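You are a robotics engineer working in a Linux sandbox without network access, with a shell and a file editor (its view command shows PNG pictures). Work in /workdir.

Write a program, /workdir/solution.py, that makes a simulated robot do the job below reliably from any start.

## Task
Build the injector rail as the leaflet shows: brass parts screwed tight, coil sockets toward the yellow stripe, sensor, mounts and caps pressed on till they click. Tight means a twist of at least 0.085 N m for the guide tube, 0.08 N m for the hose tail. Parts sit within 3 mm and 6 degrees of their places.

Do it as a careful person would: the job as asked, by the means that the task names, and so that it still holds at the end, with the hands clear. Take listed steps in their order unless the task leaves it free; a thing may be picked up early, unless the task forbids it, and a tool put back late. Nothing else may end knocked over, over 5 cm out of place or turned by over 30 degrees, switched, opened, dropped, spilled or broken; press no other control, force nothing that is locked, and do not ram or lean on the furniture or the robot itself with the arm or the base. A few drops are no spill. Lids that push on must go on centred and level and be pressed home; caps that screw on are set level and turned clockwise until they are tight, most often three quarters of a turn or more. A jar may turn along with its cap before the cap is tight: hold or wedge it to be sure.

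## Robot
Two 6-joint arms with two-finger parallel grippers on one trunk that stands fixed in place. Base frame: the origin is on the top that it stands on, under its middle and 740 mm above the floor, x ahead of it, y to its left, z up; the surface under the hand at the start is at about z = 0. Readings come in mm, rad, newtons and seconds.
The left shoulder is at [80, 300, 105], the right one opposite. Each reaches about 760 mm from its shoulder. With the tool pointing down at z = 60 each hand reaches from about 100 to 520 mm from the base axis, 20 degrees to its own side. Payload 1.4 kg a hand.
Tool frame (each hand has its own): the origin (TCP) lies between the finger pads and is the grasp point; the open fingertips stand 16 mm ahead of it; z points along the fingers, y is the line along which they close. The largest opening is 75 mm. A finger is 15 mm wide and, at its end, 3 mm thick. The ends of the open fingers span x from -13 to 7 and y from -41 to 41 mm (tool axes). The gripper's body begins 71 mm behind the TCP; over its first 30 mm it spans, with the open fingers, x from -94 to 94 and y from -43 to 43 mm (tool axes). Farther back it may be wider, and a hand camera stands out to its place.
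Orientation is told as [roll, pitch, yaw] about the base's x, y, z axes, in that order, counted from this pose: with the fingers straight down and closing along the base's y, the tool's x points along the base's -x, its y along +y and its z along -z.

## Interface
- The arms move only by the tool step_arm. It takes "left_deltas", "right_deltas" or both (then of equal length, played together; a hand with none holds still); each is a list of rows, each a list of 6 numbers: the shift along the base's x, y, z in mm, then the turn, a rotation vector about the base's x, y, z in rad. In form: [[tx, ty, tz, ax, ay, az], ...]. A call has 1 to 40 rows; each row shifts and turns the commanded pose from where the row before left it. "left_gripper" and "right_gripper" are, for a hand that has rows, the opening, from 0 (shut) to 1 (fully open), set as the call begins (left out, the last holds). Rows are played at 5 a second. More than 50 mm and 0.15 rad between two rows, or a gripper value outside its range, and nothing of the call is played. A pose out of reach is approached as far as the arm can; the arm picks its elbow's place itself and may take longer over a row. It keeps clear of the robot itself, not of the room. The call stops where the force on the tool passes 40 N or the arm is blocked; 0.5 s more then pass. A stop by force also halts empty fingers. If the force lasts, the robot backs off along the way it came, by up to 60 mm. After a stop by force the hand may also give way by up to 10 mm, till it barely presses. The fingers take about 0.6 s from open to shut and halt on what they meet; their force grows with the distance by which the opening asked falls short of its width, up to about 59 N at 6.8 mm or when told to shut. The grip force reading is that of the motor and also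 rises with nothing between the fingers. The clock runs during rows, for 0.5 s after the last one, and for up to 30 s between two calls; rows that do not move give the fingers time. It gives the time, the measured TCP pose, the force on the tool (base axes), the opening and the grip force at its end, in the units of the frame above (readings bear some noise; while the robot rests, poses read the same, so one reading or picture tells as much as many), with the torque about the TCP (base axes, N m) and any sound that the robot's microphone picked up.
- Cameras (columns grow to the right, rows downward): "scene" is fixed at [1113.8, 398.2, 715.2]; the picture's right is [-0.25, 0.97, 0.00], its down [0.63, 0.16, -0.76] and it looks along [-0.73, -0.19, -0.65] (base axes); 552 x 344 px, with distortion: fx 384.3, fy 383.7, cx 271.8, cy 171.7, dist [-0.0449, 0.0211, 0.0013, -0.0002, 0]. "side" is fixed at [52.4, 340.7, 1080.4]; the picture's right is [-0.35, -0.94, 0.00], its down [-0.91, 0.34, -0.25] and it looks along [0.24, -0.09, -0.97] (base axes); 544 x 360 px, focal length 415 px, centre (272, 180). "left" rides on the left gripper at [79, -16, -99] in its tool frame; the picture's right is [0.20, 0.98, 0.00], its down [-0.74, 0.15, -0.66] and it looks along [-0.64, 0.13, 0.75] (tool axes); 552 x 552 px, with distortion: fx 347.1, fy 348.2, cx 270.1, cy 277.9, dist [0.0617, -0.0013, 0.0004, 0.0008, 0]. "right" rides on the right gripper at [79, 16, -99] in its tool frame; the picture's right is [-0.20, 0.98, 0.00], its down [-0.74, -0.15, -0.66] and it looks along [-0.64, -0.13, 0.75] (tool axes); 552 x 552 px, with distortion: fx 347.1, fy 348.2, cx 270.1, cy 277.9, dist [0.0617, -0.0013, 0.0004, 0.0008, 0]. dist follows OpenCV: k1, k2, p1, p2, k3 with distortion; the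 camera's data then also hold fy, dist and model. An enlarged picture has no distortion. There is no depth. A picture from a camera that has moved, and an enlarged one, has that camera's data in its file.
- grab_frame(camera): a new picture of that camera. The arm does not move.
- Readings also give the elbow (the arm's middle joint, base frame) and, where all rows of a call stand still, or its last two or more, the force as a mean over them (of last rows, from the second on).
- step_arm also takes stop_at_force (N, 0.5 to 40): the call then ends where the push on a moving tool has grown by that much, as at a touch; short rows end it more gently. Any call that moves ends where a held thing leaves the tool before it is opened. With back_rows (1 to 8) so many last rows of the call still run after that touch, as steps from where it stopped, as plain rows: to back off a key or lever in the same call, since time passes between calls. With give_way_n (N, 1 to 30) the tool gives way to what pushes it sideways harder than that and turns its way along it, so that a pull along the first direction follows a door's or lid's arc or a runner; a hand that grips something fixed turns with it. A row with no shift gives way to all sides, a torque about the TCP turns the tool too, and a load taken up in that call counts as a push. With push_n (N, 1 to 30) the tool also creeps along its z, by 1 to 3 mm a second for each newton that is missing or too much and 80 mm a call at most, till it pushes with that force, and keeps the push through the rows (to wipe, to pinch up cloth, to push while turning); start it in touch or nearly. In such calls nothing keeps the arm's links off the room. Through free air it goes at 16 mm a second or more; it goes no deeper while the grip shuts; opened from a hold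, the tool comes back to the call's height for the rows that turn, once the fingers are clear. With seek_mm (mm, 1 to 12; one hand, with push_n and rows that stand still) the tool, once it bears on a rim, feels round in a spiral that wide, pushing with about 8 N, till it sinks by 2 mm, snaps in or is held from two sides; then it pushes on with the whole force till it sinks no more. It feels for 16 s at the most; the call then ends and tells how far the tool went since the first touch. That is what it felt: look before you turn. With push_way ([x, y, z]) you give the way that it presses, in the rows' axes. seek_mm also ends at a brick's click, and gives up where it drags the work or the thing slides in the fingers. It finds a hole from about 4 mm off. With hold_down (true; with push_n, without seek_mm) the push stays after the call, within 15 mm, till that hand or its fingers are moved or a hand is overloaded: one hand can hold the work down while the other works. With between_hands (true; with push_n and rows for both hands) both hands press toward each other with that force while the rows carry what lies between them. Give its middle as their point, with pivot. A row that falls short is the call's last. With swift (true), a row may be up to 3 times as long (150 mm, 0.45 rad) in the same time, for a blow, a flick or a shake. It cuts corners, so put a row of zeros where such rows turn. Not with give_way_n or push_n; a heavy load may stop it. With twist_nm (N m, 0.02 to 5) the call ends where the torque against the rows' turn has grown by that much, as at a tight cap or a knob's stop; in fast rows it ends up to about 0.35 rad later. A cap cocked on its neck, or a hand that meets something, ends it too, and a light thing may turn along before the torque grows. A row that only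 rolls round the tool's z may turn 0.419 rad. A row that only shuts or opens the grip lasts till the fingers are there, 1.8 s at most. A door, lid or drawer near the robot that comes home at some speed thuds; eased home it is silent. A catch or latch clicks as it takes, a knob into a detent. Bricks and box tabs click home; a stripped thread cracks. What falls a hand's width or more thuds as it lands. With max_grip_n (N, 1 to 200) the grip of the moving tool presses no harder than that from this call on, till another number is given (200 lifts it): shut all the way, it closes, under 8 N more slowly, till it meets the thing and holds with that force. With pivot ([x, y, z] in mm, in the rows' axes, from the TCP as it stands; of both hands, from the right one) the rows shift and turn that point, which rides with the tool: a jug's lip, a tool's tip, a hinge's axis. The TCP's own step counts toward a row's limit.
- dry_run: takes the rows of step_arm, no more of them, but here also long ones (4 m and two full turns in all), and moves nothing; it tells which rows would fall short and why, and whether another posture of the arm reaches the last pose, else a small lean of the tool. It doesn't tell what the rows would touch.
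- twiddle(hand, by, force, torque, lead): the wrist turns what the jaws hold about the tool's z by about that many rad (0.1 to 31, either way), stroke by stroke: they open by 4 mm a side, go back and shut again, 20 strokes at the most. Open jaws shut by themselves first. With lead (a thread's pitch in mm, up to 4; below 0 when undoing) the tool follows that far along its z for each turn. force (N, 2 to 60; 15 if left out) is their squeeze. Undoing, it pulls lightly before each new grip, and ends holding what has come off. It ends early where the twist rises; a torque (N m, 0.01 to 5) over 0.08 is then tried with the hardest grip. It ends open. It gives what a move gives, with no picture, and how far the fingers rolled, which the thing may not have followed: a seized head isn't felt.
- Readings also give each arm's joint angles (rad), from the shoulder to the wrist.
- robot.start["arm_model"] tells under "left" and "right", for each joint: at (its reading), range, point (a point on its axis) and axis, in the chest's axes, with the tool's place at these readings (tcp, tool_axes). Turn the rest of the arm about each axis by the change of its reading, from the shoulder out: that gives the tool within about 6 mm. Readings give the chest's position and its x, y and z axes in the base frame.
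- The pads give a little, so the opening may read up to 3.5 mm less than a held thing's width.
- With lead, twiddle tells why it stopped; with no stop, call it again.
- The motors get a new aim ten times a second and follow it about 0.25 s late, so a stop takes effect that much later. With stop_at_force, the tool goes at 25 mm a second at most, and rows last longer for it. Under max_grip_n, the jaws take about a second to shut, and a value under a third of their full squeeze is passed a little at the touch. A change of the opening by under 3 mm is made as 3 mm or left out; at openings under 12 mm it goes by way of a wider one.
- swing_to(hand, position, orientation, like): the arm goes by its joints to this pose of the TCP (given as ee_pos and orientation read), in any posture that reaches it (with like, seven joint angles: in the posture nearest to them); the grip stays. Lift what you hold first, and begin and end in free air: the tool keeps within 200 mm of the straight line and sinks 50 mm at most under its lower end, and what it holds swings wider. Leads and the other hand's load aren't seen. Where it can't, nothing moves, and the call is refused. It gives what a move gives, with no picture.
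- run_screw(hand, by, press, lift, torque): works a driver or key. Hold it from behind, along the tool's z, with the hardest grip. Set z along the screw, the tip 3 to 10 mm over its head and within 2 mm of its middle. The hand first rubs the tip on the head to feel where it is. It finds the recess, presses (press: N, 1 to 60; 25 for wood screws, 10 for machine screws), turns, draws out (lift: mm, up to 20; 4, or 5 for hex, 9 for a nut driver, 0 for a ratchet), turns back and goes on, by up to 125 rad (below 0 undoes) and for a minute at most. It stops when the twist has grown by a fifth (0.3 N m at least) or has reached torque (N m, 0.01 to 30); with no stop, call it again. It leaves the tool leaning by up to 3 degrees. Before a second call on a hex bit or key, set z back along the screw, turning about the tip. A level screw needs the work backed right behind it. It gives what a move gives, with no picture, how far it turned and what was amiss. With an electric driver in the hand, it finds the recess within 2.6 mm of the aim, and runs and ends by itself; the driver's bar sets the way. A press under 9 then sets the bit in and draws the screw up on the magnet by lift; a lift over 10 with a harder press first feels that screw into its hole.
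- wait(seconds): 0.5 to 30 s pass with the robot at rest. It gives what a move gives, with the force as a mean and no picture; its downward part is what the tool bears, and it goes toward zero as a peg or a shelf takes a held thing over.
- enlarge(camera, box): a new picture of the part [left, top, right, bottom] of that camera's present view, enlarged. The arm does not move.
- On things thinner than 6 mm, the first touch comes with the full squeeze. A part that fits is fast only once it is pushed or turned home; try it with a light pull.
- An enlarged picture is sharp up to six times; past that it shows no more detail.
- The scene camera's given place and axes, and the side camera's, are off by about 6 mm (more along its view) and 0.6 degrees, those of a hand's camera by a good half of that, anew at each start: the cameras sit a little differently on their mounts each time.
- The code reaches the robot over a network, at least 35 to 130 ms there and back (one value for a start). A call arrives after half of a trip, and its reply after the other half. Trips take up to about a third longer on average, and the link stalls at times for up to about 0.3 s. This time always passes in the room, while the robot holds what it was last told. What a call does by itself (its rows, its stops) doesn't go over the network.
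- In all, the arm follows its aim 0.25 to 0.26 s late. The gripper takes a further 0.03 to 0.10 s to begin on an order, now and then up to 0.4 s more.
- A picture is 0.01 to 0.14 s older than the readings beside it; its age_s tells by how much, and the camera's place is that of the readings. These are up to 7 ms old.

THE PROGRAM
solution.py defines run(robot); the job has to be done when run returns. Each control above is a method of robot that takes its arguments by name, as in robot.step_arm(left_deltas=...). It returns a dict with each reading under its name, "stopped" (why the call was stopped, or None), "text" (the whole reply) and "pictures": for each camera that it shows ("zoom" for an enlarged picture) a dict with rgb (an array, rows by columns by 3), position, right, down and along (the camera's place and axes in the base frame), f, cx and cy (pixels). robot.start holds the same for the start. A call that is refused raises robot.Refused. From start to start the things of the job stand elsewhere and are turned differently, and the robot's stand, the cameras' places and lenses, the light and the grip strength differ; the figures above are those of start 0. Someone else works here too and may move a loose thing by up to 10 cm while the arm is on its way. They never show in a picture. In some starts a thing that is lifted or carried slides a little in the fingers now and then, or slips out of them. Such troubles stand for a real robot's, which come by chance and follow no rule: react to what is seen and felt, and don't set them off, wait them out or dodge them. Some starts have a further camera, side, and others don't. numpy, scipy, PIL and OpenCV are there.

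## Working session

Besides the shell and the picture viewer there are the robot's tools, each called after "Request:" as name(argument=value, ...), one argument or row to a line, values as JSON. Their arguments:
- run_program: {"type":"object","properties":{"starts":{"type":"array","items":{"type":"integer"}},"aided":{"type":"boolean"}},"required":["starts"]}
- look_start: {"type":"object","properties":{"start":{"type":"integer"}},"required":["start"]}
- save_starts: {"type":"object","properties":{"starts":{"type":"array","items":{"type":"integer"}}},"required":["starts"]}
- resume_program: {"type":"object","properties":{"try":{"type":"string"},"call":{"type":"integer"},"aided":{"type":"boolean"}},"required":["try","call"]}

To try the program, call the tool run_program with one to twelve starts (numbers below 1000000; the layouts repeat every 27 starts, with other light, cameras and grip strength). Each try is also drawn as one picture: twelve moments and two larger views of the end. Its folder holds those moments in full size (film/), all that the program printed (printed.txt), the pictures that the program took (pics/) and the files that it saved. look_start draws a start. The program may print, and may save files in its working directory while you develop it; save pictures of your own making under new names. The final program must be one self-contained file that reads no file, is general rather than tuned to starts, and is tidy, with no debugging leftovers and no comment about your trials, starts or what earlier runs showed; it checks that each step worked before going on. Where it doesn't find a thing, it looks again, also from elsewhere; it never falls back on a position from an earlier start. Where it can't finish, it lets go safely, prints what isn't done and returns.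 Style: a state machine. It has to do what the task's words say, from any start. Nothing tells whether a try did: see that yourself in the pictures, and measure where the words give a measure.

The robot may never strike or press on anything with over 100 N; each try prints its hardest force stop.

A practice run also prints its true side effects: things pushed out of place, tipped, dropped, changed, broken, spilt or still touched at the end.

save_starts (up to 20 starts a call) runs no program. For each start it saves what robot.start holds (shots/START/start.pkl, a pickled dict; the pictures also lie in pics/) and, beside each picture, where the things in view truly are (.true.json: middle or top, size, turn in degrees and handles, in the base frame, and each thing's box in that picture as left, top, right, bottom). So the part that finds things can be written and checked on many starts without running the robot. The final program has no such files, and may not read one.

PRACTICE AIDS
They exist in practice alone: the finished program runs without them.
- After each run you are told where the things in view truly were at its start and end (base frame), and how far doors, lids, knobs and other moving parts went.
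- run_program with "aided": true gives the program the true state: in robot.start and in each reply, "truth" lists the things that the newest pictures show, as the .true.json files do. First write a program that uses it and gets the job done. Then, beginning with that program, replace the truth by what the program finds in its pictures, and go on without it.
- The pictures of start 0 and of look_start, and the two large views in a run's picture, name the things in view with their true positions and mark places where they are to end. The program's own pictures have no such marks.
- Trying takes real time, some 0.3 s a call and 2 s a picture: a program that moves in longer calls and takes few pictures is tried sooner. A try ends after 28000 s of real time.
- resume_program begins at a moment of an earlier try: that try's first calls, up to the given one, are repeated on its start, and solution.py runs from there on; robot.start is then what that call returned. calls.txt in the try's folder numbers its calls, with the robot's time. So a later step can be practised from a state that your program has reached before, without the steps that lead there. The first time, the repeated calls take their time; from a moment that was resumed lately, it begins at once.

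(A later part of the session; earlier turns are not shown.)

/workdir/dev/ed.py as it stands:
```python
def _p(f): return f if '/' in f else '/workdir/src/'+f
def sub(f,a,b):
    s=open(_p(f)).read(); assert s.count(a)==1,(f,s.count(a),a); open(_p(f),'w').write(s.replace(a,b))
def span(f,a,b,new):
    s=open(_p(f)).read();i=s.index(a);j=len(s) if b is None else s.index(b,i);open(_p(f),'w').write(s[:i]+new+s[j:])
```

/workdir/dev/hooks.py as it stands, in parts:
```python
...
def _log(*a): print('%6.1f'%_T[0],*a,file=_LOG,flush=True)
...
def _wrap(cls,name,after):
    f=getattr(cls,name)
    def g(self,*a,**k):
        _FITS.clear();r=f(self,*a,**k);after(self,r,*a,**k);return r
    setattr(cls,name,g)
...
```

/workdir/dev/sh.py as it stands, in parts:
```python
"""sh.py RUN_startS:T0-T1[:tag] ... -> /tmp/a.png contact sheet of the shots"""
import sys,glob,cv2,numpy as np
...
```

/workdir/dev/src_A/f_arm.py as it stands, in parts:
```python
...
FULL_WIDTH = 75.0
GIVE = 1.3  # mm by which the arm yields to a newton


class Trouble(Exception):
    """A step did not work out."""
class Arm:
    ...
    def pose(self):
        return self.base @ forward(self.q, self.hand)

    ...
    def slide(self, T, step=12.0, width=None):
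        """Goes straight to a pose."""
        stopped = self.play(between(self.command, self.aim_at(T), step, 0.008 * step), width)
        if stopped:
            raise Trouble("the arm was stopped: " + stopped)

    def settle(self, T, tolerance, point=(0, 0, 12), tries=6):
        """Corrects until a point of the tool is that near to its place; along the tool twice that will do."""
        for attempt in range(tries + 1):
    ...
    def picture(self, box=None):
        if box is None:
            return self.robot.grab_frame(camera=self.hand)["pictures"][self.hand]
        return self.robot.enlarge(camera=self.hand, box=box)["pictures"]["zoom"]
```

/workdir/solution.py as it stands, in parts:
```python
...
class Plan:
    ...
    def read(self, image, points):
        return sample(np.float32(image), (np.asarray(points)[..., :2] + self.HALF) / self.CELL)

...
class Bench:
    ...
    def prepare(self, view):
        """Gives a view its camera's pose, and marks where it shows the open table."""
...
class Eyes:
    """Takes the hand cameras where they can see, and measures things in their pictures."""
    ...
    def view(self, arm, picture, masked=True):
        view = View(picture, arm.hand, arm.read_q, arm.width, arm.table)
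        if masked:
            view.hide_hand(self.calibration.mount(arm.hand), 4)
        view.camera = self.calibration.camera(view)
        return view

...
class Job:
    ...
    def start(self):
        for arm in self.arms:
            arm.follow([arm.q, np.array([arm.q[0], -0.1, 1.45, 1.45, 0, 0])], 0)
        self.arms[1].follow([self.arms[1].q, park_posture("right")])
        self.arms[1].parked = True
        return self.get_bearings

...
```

```bash
cd /workdir && cat > /tmp/e.py <<'EOF'
exec(open('dev/ed.py').read())
sub('f_arm.py','''0.008 * step), width)
        if stopped:
            raise Trouble("the arm was stopped: " + stopped)
''','''0.008 * step), width)
        if stopped:
            raise Trouble("the arm was stopped: " + stopped)
        if self.pose[2, 3] > T[2, 3] + HELD_UP:
            raise Trouble("something is in the way under the hand")
''')
sub('f_arm.py','''yields to a newton
''','''yields to a newton
HELD_UP = 9.5  # mm above its aim, from which on the hand must be resting on something
''')
EOF
python /tmp/e.py; cat src/*.py > dev/sol_C.py; cat > dev/short.py <<'EOF'

# ---- short aided practice: only the first steps
_T0=_time.time()
def _cal(self,r,arm,*a): _log('CALIB',arm.hand,len(r),arm.calibrated)
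_wrap(Eyes,'calibrate',_cal)
def _setup(job):
    if 'truth' not in job.robot.start: return
    B=job.bench;lk=Eyes.look;n=[0]
    def look(self,arm,*a):
        n[0]+=1
        return (self.bench.prepare(self.view(arm,arm.picture())),None) if n[0]<=9 else lk(self,arm,*a)
    Eyes.look=look
    for name in('find','plan','check','search','comb'):
        def g(self,f=getattr(Job,name)): return self.finish if _time.time()-_T0>540 or _T[0]>290 else f(self)
        setattr(Job,name,g)
    if any(t['name']=='injector coil' and np.allclose(t['centre'][:2],c,atol=3) for t in job.robot.start['truth'] for c in[(208,466),(374,592)]): B.slots[:]=[B.slots[8]]
EOF
cat src/*.py dev/hooks.py dev/short.py > solution.py; python -c "import ast;ast.parse(open('solution.py').read())"
python - <<'EOF'
import cv2,numpy as np,glob
ims=[]
for s in[29,32,33,34,35,36,37,39,46,47,48,38]:
    F=sorted(glob.glob('runs/023_start%d/pics/*_left.png'%s)+glob.glob('runs/023_start%d/pics/*_right.png'%s),key=lambda f:int(f.split('/')[-1].split('_')[0]))
    a=cv2.imread(sorted(glob.glob('runs/023_start%d/film/*.png'%s))[-1]).astype('f4');b=np.uint8((a[...,0]>1.45*a[...,2])&(a[...,0]>40));b[:,:a.shape[1]//5]=0;b[:a.shape[0]//3]=0
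    m=cv2.blur(np.float32(b),(110,40));_,_,_,(x,y)=cv2.minMaxLoc(cv2.GaussianBlur(m,(0,0),6))
    c=cv2.resize(cv2.getRectSubPix(np.uint8(a),(170,90),(x,y-10)),(425,225),interpolation=cv2.INTER_CUBIC);cv2.putText(c,str(s),(4,18),0,.6,(0,255,255),2);ims.append(c)
cv2.imwrite('/tmp/a.png',np.vstack([np.hstack(ims[i:i+3]) for i in range(0,12,3)]))
EOF
```

```text
(no output)
```

Request:
run_program(
  starts=[45,38,65,41,42,49],
  aided=true,
)

```text
start 45: the program ran to its end; ended at 182 s after 127 calls; force stops 0; side effects: none; picture: runs/026_start45/film.png
truly, at the start (base frame, mm): plunger middle [501.0, 288.0, 13.0], turned 162.0 degrees; injector coil middle [208.0, 466.0, 14.0], turned -174.0 degrees; plunger middle [204.0, 339.0, 13.0], turned 57.0 degrees; injector coil middle [478.0, 438.0, 14.0], turned -27.0 degrees; plunger middle [265.0, 42.0, 13.0], turned -133.0 degrees; injector coil middle [430.0, 240.0, 14.0], turned -93.0 degrees; plunger middle [177.0, 5.0, 13.0], turned -79.0 degrees; injector coil middle [497.0, 577.0, 14.0], turned -20.0 degrees; guide tube middle [328.0, 554.0, 10.0], turned -117.0 degrees; coil cap middle [539.0, 22.0, 8.0], turned -164.0 degrees; guide tube middle [314.0, 674.0, 10.0], turned -47.0 degrees; coil cap middle [424.0, -40.0, 8.0], turned 29.0 degrees; guide tube middle [422.0, 629.0, 10.0], turned 171.0 degrees; coil cap middle [368.0, 69.0, 8.0], turned 159.0 degrees; guide tube middle [393.0, 391.0, 10.0], turned -34.0 degrees; coil cap middle [207.0, 296.0, 8.0], turned -120.0 degrees
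truly, at the end (base frame, mm): plunger middle [501.0, 288.0, 13.0], turned 162.0 degrees; injector coil middle [208.0, 466.0, 14.0], turned -174.0 degrees; plunger middle [204.0, 339.0, 13.0], turned 57.0 degrees; injector coil middle [478.0, 438.0, 14.0], turned -27.0 degrees; plunger middle [265.0, 42.0, 13.0], turned -133.0 degrees; injector coil middle [430.0, 240.0, 14.0], turned -93.0 degrees; plunger middle [177.0, 5.0, 13.0], turned -79.0 degrees; injector coil middle [497.0, 577.0, 14.0], turned -20.0 degrees; guide tube middle [328.0, 554.0, 10.0], turned -117.0 degrees; coil cap middle [539.0, 22.0, 8.0], turned -164.0 degrees; guide tube middle [314.0, 674.0, 10.0], turned -47.0 degrees; coil cap middle [424.0, -40.0, 8.0], turned 29.0 degrees; guide tube middle [422.0, 629.0, 10.0], turned 171.0 degrees; coil cap middle [368.0, 69.0, 8.0], turned 159.0 degrees; guide tube middle [393.0, 391.0, 10.0], turned -34.0 degrees; coil cap middle [207.0, 296.0, 8.0], turned -120.0 degrees
t 181 # effort 8 cpu 22

start 38: the program ran to its end; ended at 198 s after 129 calls; force stops 0; side effects: none; picture: runs/026_start38/film.png
truly, at the start (base frame, mm): plunger middle [527.0, -144.0, 13.0], turned 135.0 degrees; injector coil middle [521.0, 365.0, 14.0], turned -131.0 degrees; plunger middle [208.0, 171.0, 13.0], turned -29.0 degrees; injector coil middle [374.0, 592.0, 14.0], turned 105.0 degrees; plunger middle [423.0, 196.0, 13.0], turned 125.0 degrees; injector coil middle [498.0, 272.0, 14.0], turned -68.0 degrees; plunger middle [417.0, 102.0, 13.0], turned 56.0 degrees; injector coil middle [427.0, 330.0, 14.0], turned -157.0 degrees; guide tube middle [234.0, 478.0, 10.0], turned 99.0 degrees; coil cap middle [448.0, 151.0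, 8.0], turned -158.0 degrees; guide tube middle [643.0, 592.0, 10.0], turned -178.0 degrees; coil cap middle [422.0, -79.0, 8.0], turned -76.0 degrees; guide tube middle [436.0, 455.0, 10.0], turned 83.0 degrees; coil cap middle [516.0, 219.0, 8.0], turned 161.0 degrees; guide tube middle [192.0, 275.0, 10.0], turned 30.0 degrees; coil cap middle [115.0, 184.0, 8.0], turned 155.0 degrees
truly, at the end (base frame, mm): plunger middle [527.0, -144.0, 13.0], turned 135.0 degrees; injector coil middle [521.0, 365.0, 14.0], turned -131.0 degrees; plunger middle [208.0, 171.0, 13.0], turned -29.0 degrees; injector coil middle [374.0, 592.0, 14.0], turned 105.0 degrees; plunger middle [423.0, 196.0, 13.0], turned 125.0 degrees; injector coil middle [498.0, 272.0, 14.0], turned -68.0 degrees; plunger middle [417.0, 102.0, 13.0], turned 56.0 degrees; injector coil middle [427.0, 330.0, 14.0], turned -157.0 degrees; guide tube middle [234.0, 478.0, 10.0], turned 99.0 degrees; coil cap middle [449.0, 152.0, 8.0], turned -158.0 degrees; guide tube middle [643.0, 592.0, 10.0], turned -178.0 degrees; coil cap middle [422.0, -79.0, 8.0], turned -76.0 degrees; guide tube middle [436.0, 455.0, 10.0], turned 83.0 degrees; coil cap middle [516.0, 219.0, 8.0], turned 161.0 degrees; guide tube middle [192.0, 275.0, 10.0], turned 30.0 degrees; coil cap middle [115.0, 184.0, 8.0], turned 155.0 degrees
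t 198 # effort 8 cpu 23

start 65: the program ran to its end; ended at 187 s after 132 calls; force stops 0; side effects: none; picture: runs/026_start65/film.png
truly, at the start (base frame, mm): plunger middle [527.0, -144.0, 13.0], turned 135.0 degrees; injector coil middle [521.0, 365.0, 14.0], turned -131.0 degrees; plunger middle [208.0, 171.0, 13.0], turned -29.0 degrees; injector coil middle [374.0, 592.0, 14.0], turned 105.0 degrees; plunger middle [423.0, 196.0, 13.0], turned 125.0 degrees; injector coil middle [498.0, 272.0, 14.0], turned -68.0 degrees; plunger middle [417.0, 102.0, 13.0], turned 56.0 degrees; injector coil middle [427.0, 330.0, 14.0], turned -157.0 degrees; guide tube middle [234.0, 478.0, 10.0], turned 99.0 degrees; coil cap middle [448.0, 151.0, 8.0], turned -158.0 degrees; guide tube middle [643.0, 592.0, 10.0], turned -178.0 degrees; coil cap middle [422.0, -79.0, 8.0], turned -76.0 degrees; guide tube middle [436.0, 455.0, 10.0], turned 83.0 degrees; coil cap middle [516.0, 219.0, 8.0], turned 161.0 degrees; guide tube middle [192.0, 275.0, 10.0], turned 30.0 degrees; coil cap middle [115.0, 184.0, 8.0], turned 155.0 degrees
truly, at the end (base frame, mm): plunger middle [527.0, -144.0, 13.0], turned 135.0 degrees; injector coil middle [521.0, 365.0, 14.0], turned -131.0 degrees; plunger middle [208.0, 171.0, 13.0], turned -29.0 degrees; injector coil middle [374.0, 592.0, 14.0], turned 105.0 degrees; plunger middle [423.0, 196.0, 13.0], turned 125.0 degrees; injector coil middle [498.0, 272.0, 14.0], turned -68.0 degrees; plunger middle [417.0, 102.0, 13.0], turned 56.0 degrees; injector coil middle [427.0, 330.0, 14.0], turned -157.0 degrees; guide tube middle [234.0, 478.0, 10.0], turned 99.0 degrees; coil cap middle [448.0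, 151.0, 8.0], turned -158.0 degrees; guide tube middle [643.0, 592.0, 10.0], turned -178.0 degrees; coil cap middle [422.0, -79.0, 8.0], turned -76.0 degrees; guide tube middle [436.0, 455.0, 10.0], turned 83.0 degrees; coil cap middle [516.0, 219.0, 8.0], turned 161.0 degrees; guide tube middle [192.0, 275.0, 10.0], turned 30.0 degrees; coil cap middle [115.0, 184.0, 8.0], turned 155.0 degrees
t 187 # effort 8 cpu 22

start 41: the program ran to its end; ended at 423 s after 248 calls; force stops 0; side effects: none; picture: runs/026_start41/film.png
truly, at the start (base frame, mm): plunger middle [488.0, 69.0, 13.0], turned 120.0 degrees; injector coil middle [167.0, 358.0, 14.0], turned -150.0 degrees; plunger middle [417.0, 9.0, 13.0], turned -115.0 degrees; injector coil middle [504.0, 552.0, 14.0], turned 123.0 degrees; plunger middle [329.0, 127.0, 13.0], turned -104.0 degrees; injector coil middle [408.0, 392.0, 14.0], turned -21.0 degrees; plunger middle [214.0, 237.0, 13.0], turned -72.0 degrees; injector coil middle [423.0, 483.0, 14.0], turned 121.0 degrees; guide tube middle [144.0, 434.0, 10.0], turned -116.0 degrees; coil cap middle [186.0, 130.0, 8.0], turned 179.0 degrees; guide tube middle [313.0, 581.0, 10.0], turned -152.0 degrees; coil cap middle [141.0, 59.0, 8.0], turned -21.0 degrees; guide tube middle [432.0, 248.0, 10.0], turned 7.0 degrees; coil cap middle [296.0, -108.0, 8.0], turned -91.0 degrees; guide tube middle [482.0, 687.0, 10.0], turned -59.0 degrees; coil cap middle [373.0, -71.0, 8.0], turned -129.0 degrees
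truly, at the end (base frame, mm): plunger middle [328.0, 341.0, 51.0], turned -90.0 degrees; injector coil middle [167.0, 358.0, 14.0], turned -150.0 degrees; plunger middle [331.0, 382.0, 51.0], turned -161.0 degrees; injector coil middle [504.0, 552.0, 14.0], turned 123.0 degrees; plunger middle [325.0, 299.0, 51.0], turned -108.0 degrees; injector coil middle [408.0, 392.0, 14.0], turned -21.0 degrees; injector coil middle [423.0, 483.0, 14.0], turned 121.0 degrees; guide tube middle [144.0, 434.0, 10.0], turned -116.0 degrees; coil cap middle [186.0, 130.0, 8.0], turned 179.0 degrees; guide tube middle [313.0, 581.0, 10.0], turned -152.0 degrees; coil cap middle [141.0, 59.0, 8.0], turned -21.0 degrees; guide tube middle [322.0, 257.0, 62.0], turned -144.0 degrees; coil cap middle [296.0, -108.0, 8.0], turned -91.0 degrees; guide tube middle [482.0, 687.0, 10.0], turned -59.0 degrees; coil cap middle [373.0, -71.0, 8.0], turned -129.0 degrees; hose tail middle [372.0, 79.0, 10.0], turned -63.0 degrees
t 423 ####................ effort 15 cpu 42

start 42: the program ran to its end; ended at 314 s after 224 calls; force stops 0; side effects: none; picture: runs/026_start42/film.png
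truly, at the start (base frame, mm): plunger middle [476.0, 73.0, 13.0], turned -132.0 degrees; injector coil middle [312.0, 631.0, 14.0], turned 167.0 degrees; plunger middle [454.0, 261.0, 13.0], turned 5.0 degrees; injector coil middle [276.0, 520.0, 14.0], turned -142.0 degrees; plunger middle [206.0, 88.0, 13.0], turned 90.0 degrees; injector coil middle [465.0, 511.0, 14.0], turned -51.0 degrees; plunger middle [469.0, 291.0, 13.0], turned 22.0 degrees; injector coil middle [469.0, 383.0, 14.0], turned 35.0 degrees; coil cap middle [239.0, 391.0, 8.0], turned 117.0 degrees; guide tube middle [436.0, 588.0, 10.0], turned 33.0 degrees; coil cap middle [501.0, 172.0, 8.0], turned 93.0 degrees; guide tube middle [211.0, 680.0, 10.0], turned -75.0 degrees; coil cap middle [222.0, -73.0, 8.0], turned 176.0 degrees; guide tube middle [211.0, 506.0, 10.0], turned 107.0 degrees; coil cap middle [372.0, 36.0, 8.0], turned -117.0 degrees; hose tail middle [189.0, 13.0, 10.0], turned 118.0 degrees
truly, at the end (base frame, mm): plunger middle [366.0, 362.0, 51.0], turned 165.0 degrees; injector coil middle [312.0, 631.0, 14.0], turned 167.0 degrees; plunger middle [366.0, 320.0, 51.0], turned -61.0 degrees; injector coil middle [276.0, 520.0, 14.0], turned -142.0 degrees; plunger middle [366.0, 404.0, 51.0], turned 109.0 degrees; injector coil middle [465.0, 511.0, 14.0], turned -51.0 degrees; plunger middle [365.0, 278.0, 51.0], turned -72.0 degrees; injector coil middle [469.0, 383.0, 14.0], turned 35.0 degrees; guide tube middle [104.0, 493.0, 10.0], turned 74.0 degrees; coil cap middle [239.0, 391.0, 8.0], turned 117.0 degrees; guide tube middle [179.0, 562.0, 10.0], turned 155.0 degrees; coil cap middle [501.0, 172.0, 8.0], turned 93.0 degrees; coil cap middle [222.0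, -73.0, 8.0], turned 176.0 degrees; guide tube middle [308.0, 181.0, 10.0], turned 80.0 degrees; coil cap middle [372.0, 36.0, 8.0], turned -117.0 degrees; hose tail middle [189.0, 13.0, 10.0], turned 118.0 degrees
t 313 ####................ effort 15 cpu 38

start 49: the program ran to its end; ended at 298 s after 192 calls; force stops 0; side effects: none; picture: runs/026_start49/film.png
truly, at the start (base frame, mm): plunger middle [90.0, -23.0, 6.0], turned -128.0 degrees; injector coil middle [236.0, 208.0, 14.0], turned -177.0 degrees; plunger middle [149.0, 145.0, 13.0], turned 108.0 degrees; injector coil middle [414.0, 92.0, 14.0], turned 125.0 degrees; plunger middle [310.0, -38.0, 13.0], turned -77.0 degrees; injector coil middle [319.0, 440.0, 14.0], turned 83.0 degrees; plunger middle [340.0, -195.0, 13.0], turned -25.0 degrees; injector coil middle [548.0, 317.0, 14.0], turned 103.0 degrees; guide tube middle [354.0, 33.0, 10.0], turned 50.0 degrees; coil cap middle [222.0, -107.0, 8.0], turned -36.0 degrees; guide tube middle [280.0, 357.0, 10.0], turned -88.0 degrees; coil cap middle [338.0, -118.0, 8.0], turned -26.0 degrees; guide tube middle [530.0, 156.0, 10.0], turned -124.0 degrees; coil cap middle [172.0, -97.0, 8.0], turned 15.0 degrees; guide tube middle [467.0, 344.0, 10.0], turned 40.0 degrees; coil cap middle [181.0, 110.0, 8.0], turned 114.0 degrees
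truly, at the end (base frame, mm): plunger middle [90.0, -23.0, 6.0], turned -128.0 degrees; injector coil middle [236.0, 208.0, 14.0], turned -177.0 degrees; plunger middle [317.0, 110.0, 51.0], turned 115.0 degrees; injector coil middle [414.0, 92.0, 14.0], turned 125.0 degrees; plunger middle [345.0, 141.0, 51.0], turned -127.0 degrees; injector coil middle [319.0, 440.0, 14.0], turned 83.0 degrees; plunger middle [373.0, 173.0, 51.0], turned -11.0 degrees; injector coil middle [548.0, 317.0, 14.0], turned 103.0 degrees; guide tube middle [354.0, 33.0, 10.0], turned 50.0 degrees; coil cap middle [222.0, -107.0, 8.0], turned -36.0 degrees; guide tube middle [280.0, 357.0, 10.0], turned -88.0 degrees; coil cap middle [338.0, -118.0, 8.0], turned -26.0 degrees; guide tube middle [530.0, 156.0, 10.0], turned -124.0 degrees; coil cap middle [172.0, -97.0, 8.0], turned 15.0 degrees; guide tube middle [467.0, 344.0, 10.0], turned 40.0 degrees; coil cap middle [181.0, 110.0, 8.0], turned 114.0 degrees
t 297 ###................. effort 11 cpu 71
```

```bash
cd /workdir && cp dev/sol_C.py solution.py; R=$(ls -d runs/0*_start49 | tail -1 | cut -c6-8); grep -H "CALIB\|PRINT Trouble\|BUG" runs/${R}_*/log.txt | cut -c10-150; for f in runs/${R}_*/log.txt; do echo $f $(sed '/CALIB/q' $f | grep -c "look ok"); done
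```

```text
start38/log.txt:  91.5 CALIB left 18 True
start41/log.txt:  85.8 CALIB left 18 True
start42/log.txt:  83.9 CALIB left 18 True
start42/log.txt: 282.0 PRINT Trouble: the arm was stopped: stopped in row 5 (left hand): the held thing left the tool; the commanded pose is 
start45/log.txt:  87.7 CALIB left 18 True
start49/log.txt:  77.8 CALIB left 18 True
start65/log.txt:  87.7 CALIB left 18 True
runs/026_start38/log.txt 9
runs/026_start41/log.txt 9
runs/026_start42/log.txt 9
runs/026_start45/log.txt 9
runs/026_start49/log.txt 9
runs/026_start65/log.txt 9
```

```bash
cd /workdir; ls -la; ls -la src dev | head -100; cat src/*.py | cmp - solution.py && python -c "import solution" && echo same; wc -l solution.py src/*.py
```

```text
total 156
drwxr-xr-x   8 agent agent   4096 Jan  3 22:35 .
drwxr-xr-x  22 root  root    4096 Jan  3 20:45 ..
drwxr-xr-x   7 agent agent   4096 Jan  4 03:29 dev
drwxr-xr-x   2 agent agent   4096 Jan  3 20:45 pics
drwxr-xr-x 125 agent agent   4096 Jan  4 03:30 runs
drwxr-xr-x  32 agent agent   4096 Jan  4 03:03 shots
-rw-r--r--   1 agent agent 124145 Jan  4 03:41 solution.py
drwxr-xr-x   2 agent agent   4096 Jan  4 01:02 src
drwxr-xr-x   3 agent agent   4096 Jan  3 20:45 start0
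dev:
total 4280
drwxr-xr-x 7 agent agent    4096 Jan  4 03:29 .
drwxr-xr-x 8 agent agent    4096 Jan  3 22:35 ..
-rw-r--r-- 1 agent agent    1099 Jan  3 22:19 D.py
-rw-r--r-- 1 agent agent    1679 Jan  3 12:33 L.py
-rw-r--r-- 1 agent agent  506247 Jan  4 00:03 benches.pkl
-rw-r--r-- 1 agent agent  121955 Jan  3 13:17 cal007.pkl
-rw-r--r-- 1 agent agent    1078 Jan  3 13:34 cal3.py
-rw-r--r-- 1 agent agent     999 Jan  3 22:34 coilset.py
-rw-r--r-- 1 agent agent    1122 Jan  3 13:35 det1.py
-rw-r--r-- 1 agent agent    1944 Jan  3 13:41 det2.py
-rw-r--r-- 1 agent agent    1408 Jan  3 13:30 dims.py
-rw-r--r-- 1 agent agent    2937 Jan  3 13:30 dims2.py
-rw-r--r-- 1 agent agent    1032 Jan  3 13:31 dims3.py
-rw-r--r-- 1 agent agent    1777 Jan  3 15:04 dims4.py
-rw-r--r-- 1 agent agent     930 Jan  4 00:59 dr.py
-rw-r--r-- 1 agent agent    1969 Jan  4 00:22 drop.py
-rw-r--r-- 1 agent agent    1374 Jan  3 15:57 dry1.py
-rw-r--r-- 1 agent agent    2055 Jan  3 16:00 dry2.py
-rw-r--r-- 1 agent agent    1463 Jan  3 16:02 dry3.py
-rw-r--r-- 1 agent agent    1735 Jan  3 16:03 dry4.py
-rw-r--r-- 1 agent agent   42557 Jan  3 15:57 dryrows.pkl
-rw-r--r-- 1 agent agent     312 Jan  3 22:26 ed.py
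-rw-r--r-- 1 agent agent  585337 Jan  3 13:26 err2.pkl
-rw-r--r-- 1 agent agent     583 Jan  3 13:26 err2.py
-rw-r--r-- 1 agent agent    1911 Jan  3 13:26 err3.py
-rw-r--r-- 1 agent agent 1794617 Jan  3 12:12 errdata.pkl
-rw-r--r-- 1 agent agent    2012 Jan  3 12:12 errfit.py
-rw-r--r-- 1 agent agent    1708 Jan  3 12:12 errmodel.py
-rw-r--r-- 1 agent agent    1368 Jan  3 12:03 exp_cal.py
-rw-r--r-- 1 agent agent    3732 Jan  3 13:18 exp_cal2.py
-rw-r--r-- 1 agent agent    2502 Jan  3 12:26 exp_env.py
-rw-r--r-- 1 agent agent    1267 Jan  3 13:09 exp_fric.py
-rw-r--r-- 1 agent agent    1110 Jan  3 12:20 exp_survey.py
-rw-r--r-- 1 agent agent    7632 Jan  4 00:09 hooks.py
-rw-r--r-- 1 agent agent    1028 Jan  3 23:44 ins.py
-rw-r--r-- 1 agent agent    1225 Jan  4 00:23 inv.py
-rw-r--r-- 1 agent agent    2831 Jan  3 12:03 kin0.py
-rw-r--r-- 1 agent agent   68459 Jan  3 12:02 layouts.pkl
-rw-r--r-- 1 agent agent    1712 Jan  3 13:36 leaf.py
-rw-r--r-- 1 agent agent     742 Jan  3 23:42 leaf2.py
-rwxr-xr-x 1 agent agent     192 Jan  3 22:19 lg.sh
drwxr-xr-x 2 agent agent    4096 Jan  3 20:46 maps
-rw-r--r-- 1 agent agent    1115 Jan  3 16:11 maps1.py
-rw-r--r-- 1 agent agent     670 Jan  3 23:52 missed.py
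-rw-r--r-- 1 agent agent     647 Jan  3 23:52 mkbench.py
-rw-r--r-- 1 agent agent    4063 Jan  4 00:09 mock.py
-rw-r--r-- 1 agent agent    2144 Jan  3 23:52 plan1.py
-rw-r--r-- 1 agent agent     946 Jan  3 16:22 plan2.py
-rw-r--r-- 1 agent agent    1838 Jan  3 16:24 plan3.py
-rw-r--r-- 1 agent agent    2065 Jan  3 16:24 plan4.py
-rw-r--r-- 1 agent agent     797 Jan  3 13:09 plot_fric.py
-rw-r--r-- 1 agent agent    7461 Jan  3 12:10 railfit.py
-rw-r--r-- 1 agent agent  610045 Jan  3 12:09 railfit2.pkl
-rw-r--r-- 1 agent agent    1364 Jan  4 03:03 rp.py
-rw-r--r-- 1 agent agent     640 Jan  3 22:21 sh.py
-rw-r--r-- 1 agent agent     794 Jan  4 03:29 short.py
-rw-r--r-- 1 agent agent  123722 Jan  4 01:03 sol_A.py
-rw-r--r-- 1 agent agent  123942 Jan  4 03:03 sol_B.py
-rw-r--r-- 1 agent agent  124145 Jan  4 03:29 sol_C.py
drwxr-xr-x 2 agent agent    4096 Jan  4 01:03 src_A
drwxr-xr-x 2 agent agent    4096 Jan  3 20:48 src_ctx5
drwxr-xr-x 2 agent agent    4096 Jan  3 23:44 src_ctx7
drwxr-xr-x 2 agent agent    4096 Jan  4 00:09 src_ctx8a
-rw-r--r-- 1 agent agent     978 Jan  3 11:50 stats.py
-rw-r--r-- 1 agent agent    1148 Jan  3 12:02 stats2.py
-rw-r--r-- 1 agent agent    1914 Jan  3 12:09 vis0.py
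-rw-r--r-- 1 agent agent     351 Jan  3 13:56 x1.py
-rw-r--r-- 1 agent agent    2179 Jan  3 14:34 x2.py
-rw-r--r-- 1 agent agent    1139 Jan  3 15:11 x3.py
-rw-r--r-- 1 agent agent    1243 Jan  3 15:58 x4.py
-rw-r--r-- 1 agent agent     471 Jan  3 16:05 x5.py
-rw-r--r-- 1 agent agent    1878 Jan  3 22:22 x6.py

src:
total 160
drwxr-xr-x 2 agent agent  4096 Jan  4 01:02 .
drwxr-xr-x 8 agent agent  4096 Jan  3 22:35 ..
-rw-r--r-- 1 agent agent  5224 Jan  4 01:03 a_geo.py
-rw-r--r-- 1 agent agent  5162 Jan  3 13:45 b_models.py
-rw-r--r-- 1 agent agent  4580 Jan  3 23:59 b_parts.py
-rw-r--r-- 1 agent agent 11946 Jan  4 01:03 c_vision.py
-rw-r--r-- 1 agent agent  8623 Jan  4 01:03 d_calib.py
-rw-r--r-- 1 agent agent 16370 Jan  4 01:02 d_find.py
-rw-r--r-- 1 agent agent  9198 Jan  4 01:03 e_room.py
-rw-r--r-- 1 agent agent  7051 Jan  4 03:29 f_arm.py
-rw-r--r-- 1 agent agent  8553 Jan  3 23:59 g_bench.py
-rw-r--r-- 1 agent agent 17610 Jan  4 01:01 h_plan.py
-rw-r--r-- 1 agent agent  8718 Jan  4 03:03 i_eyes.py
-rw-r--r-- 1 agent agent 21110 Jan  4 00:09 j_job.py
same
  2532 solution.py
   179 src/a_geo.py
    96 src/b_models.py
    81 src/b_parts.py
   232 src/c_vision.py
   185 src/d_calib.py
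   289 src/d_find.py
   181 src/e_room.py
   161 src/f_arm.py
   156 src/g_bench.py
   333 src/h_plan.py
   161 src/i_eyes.py
   478 src/j_job.py
  5064 total
```

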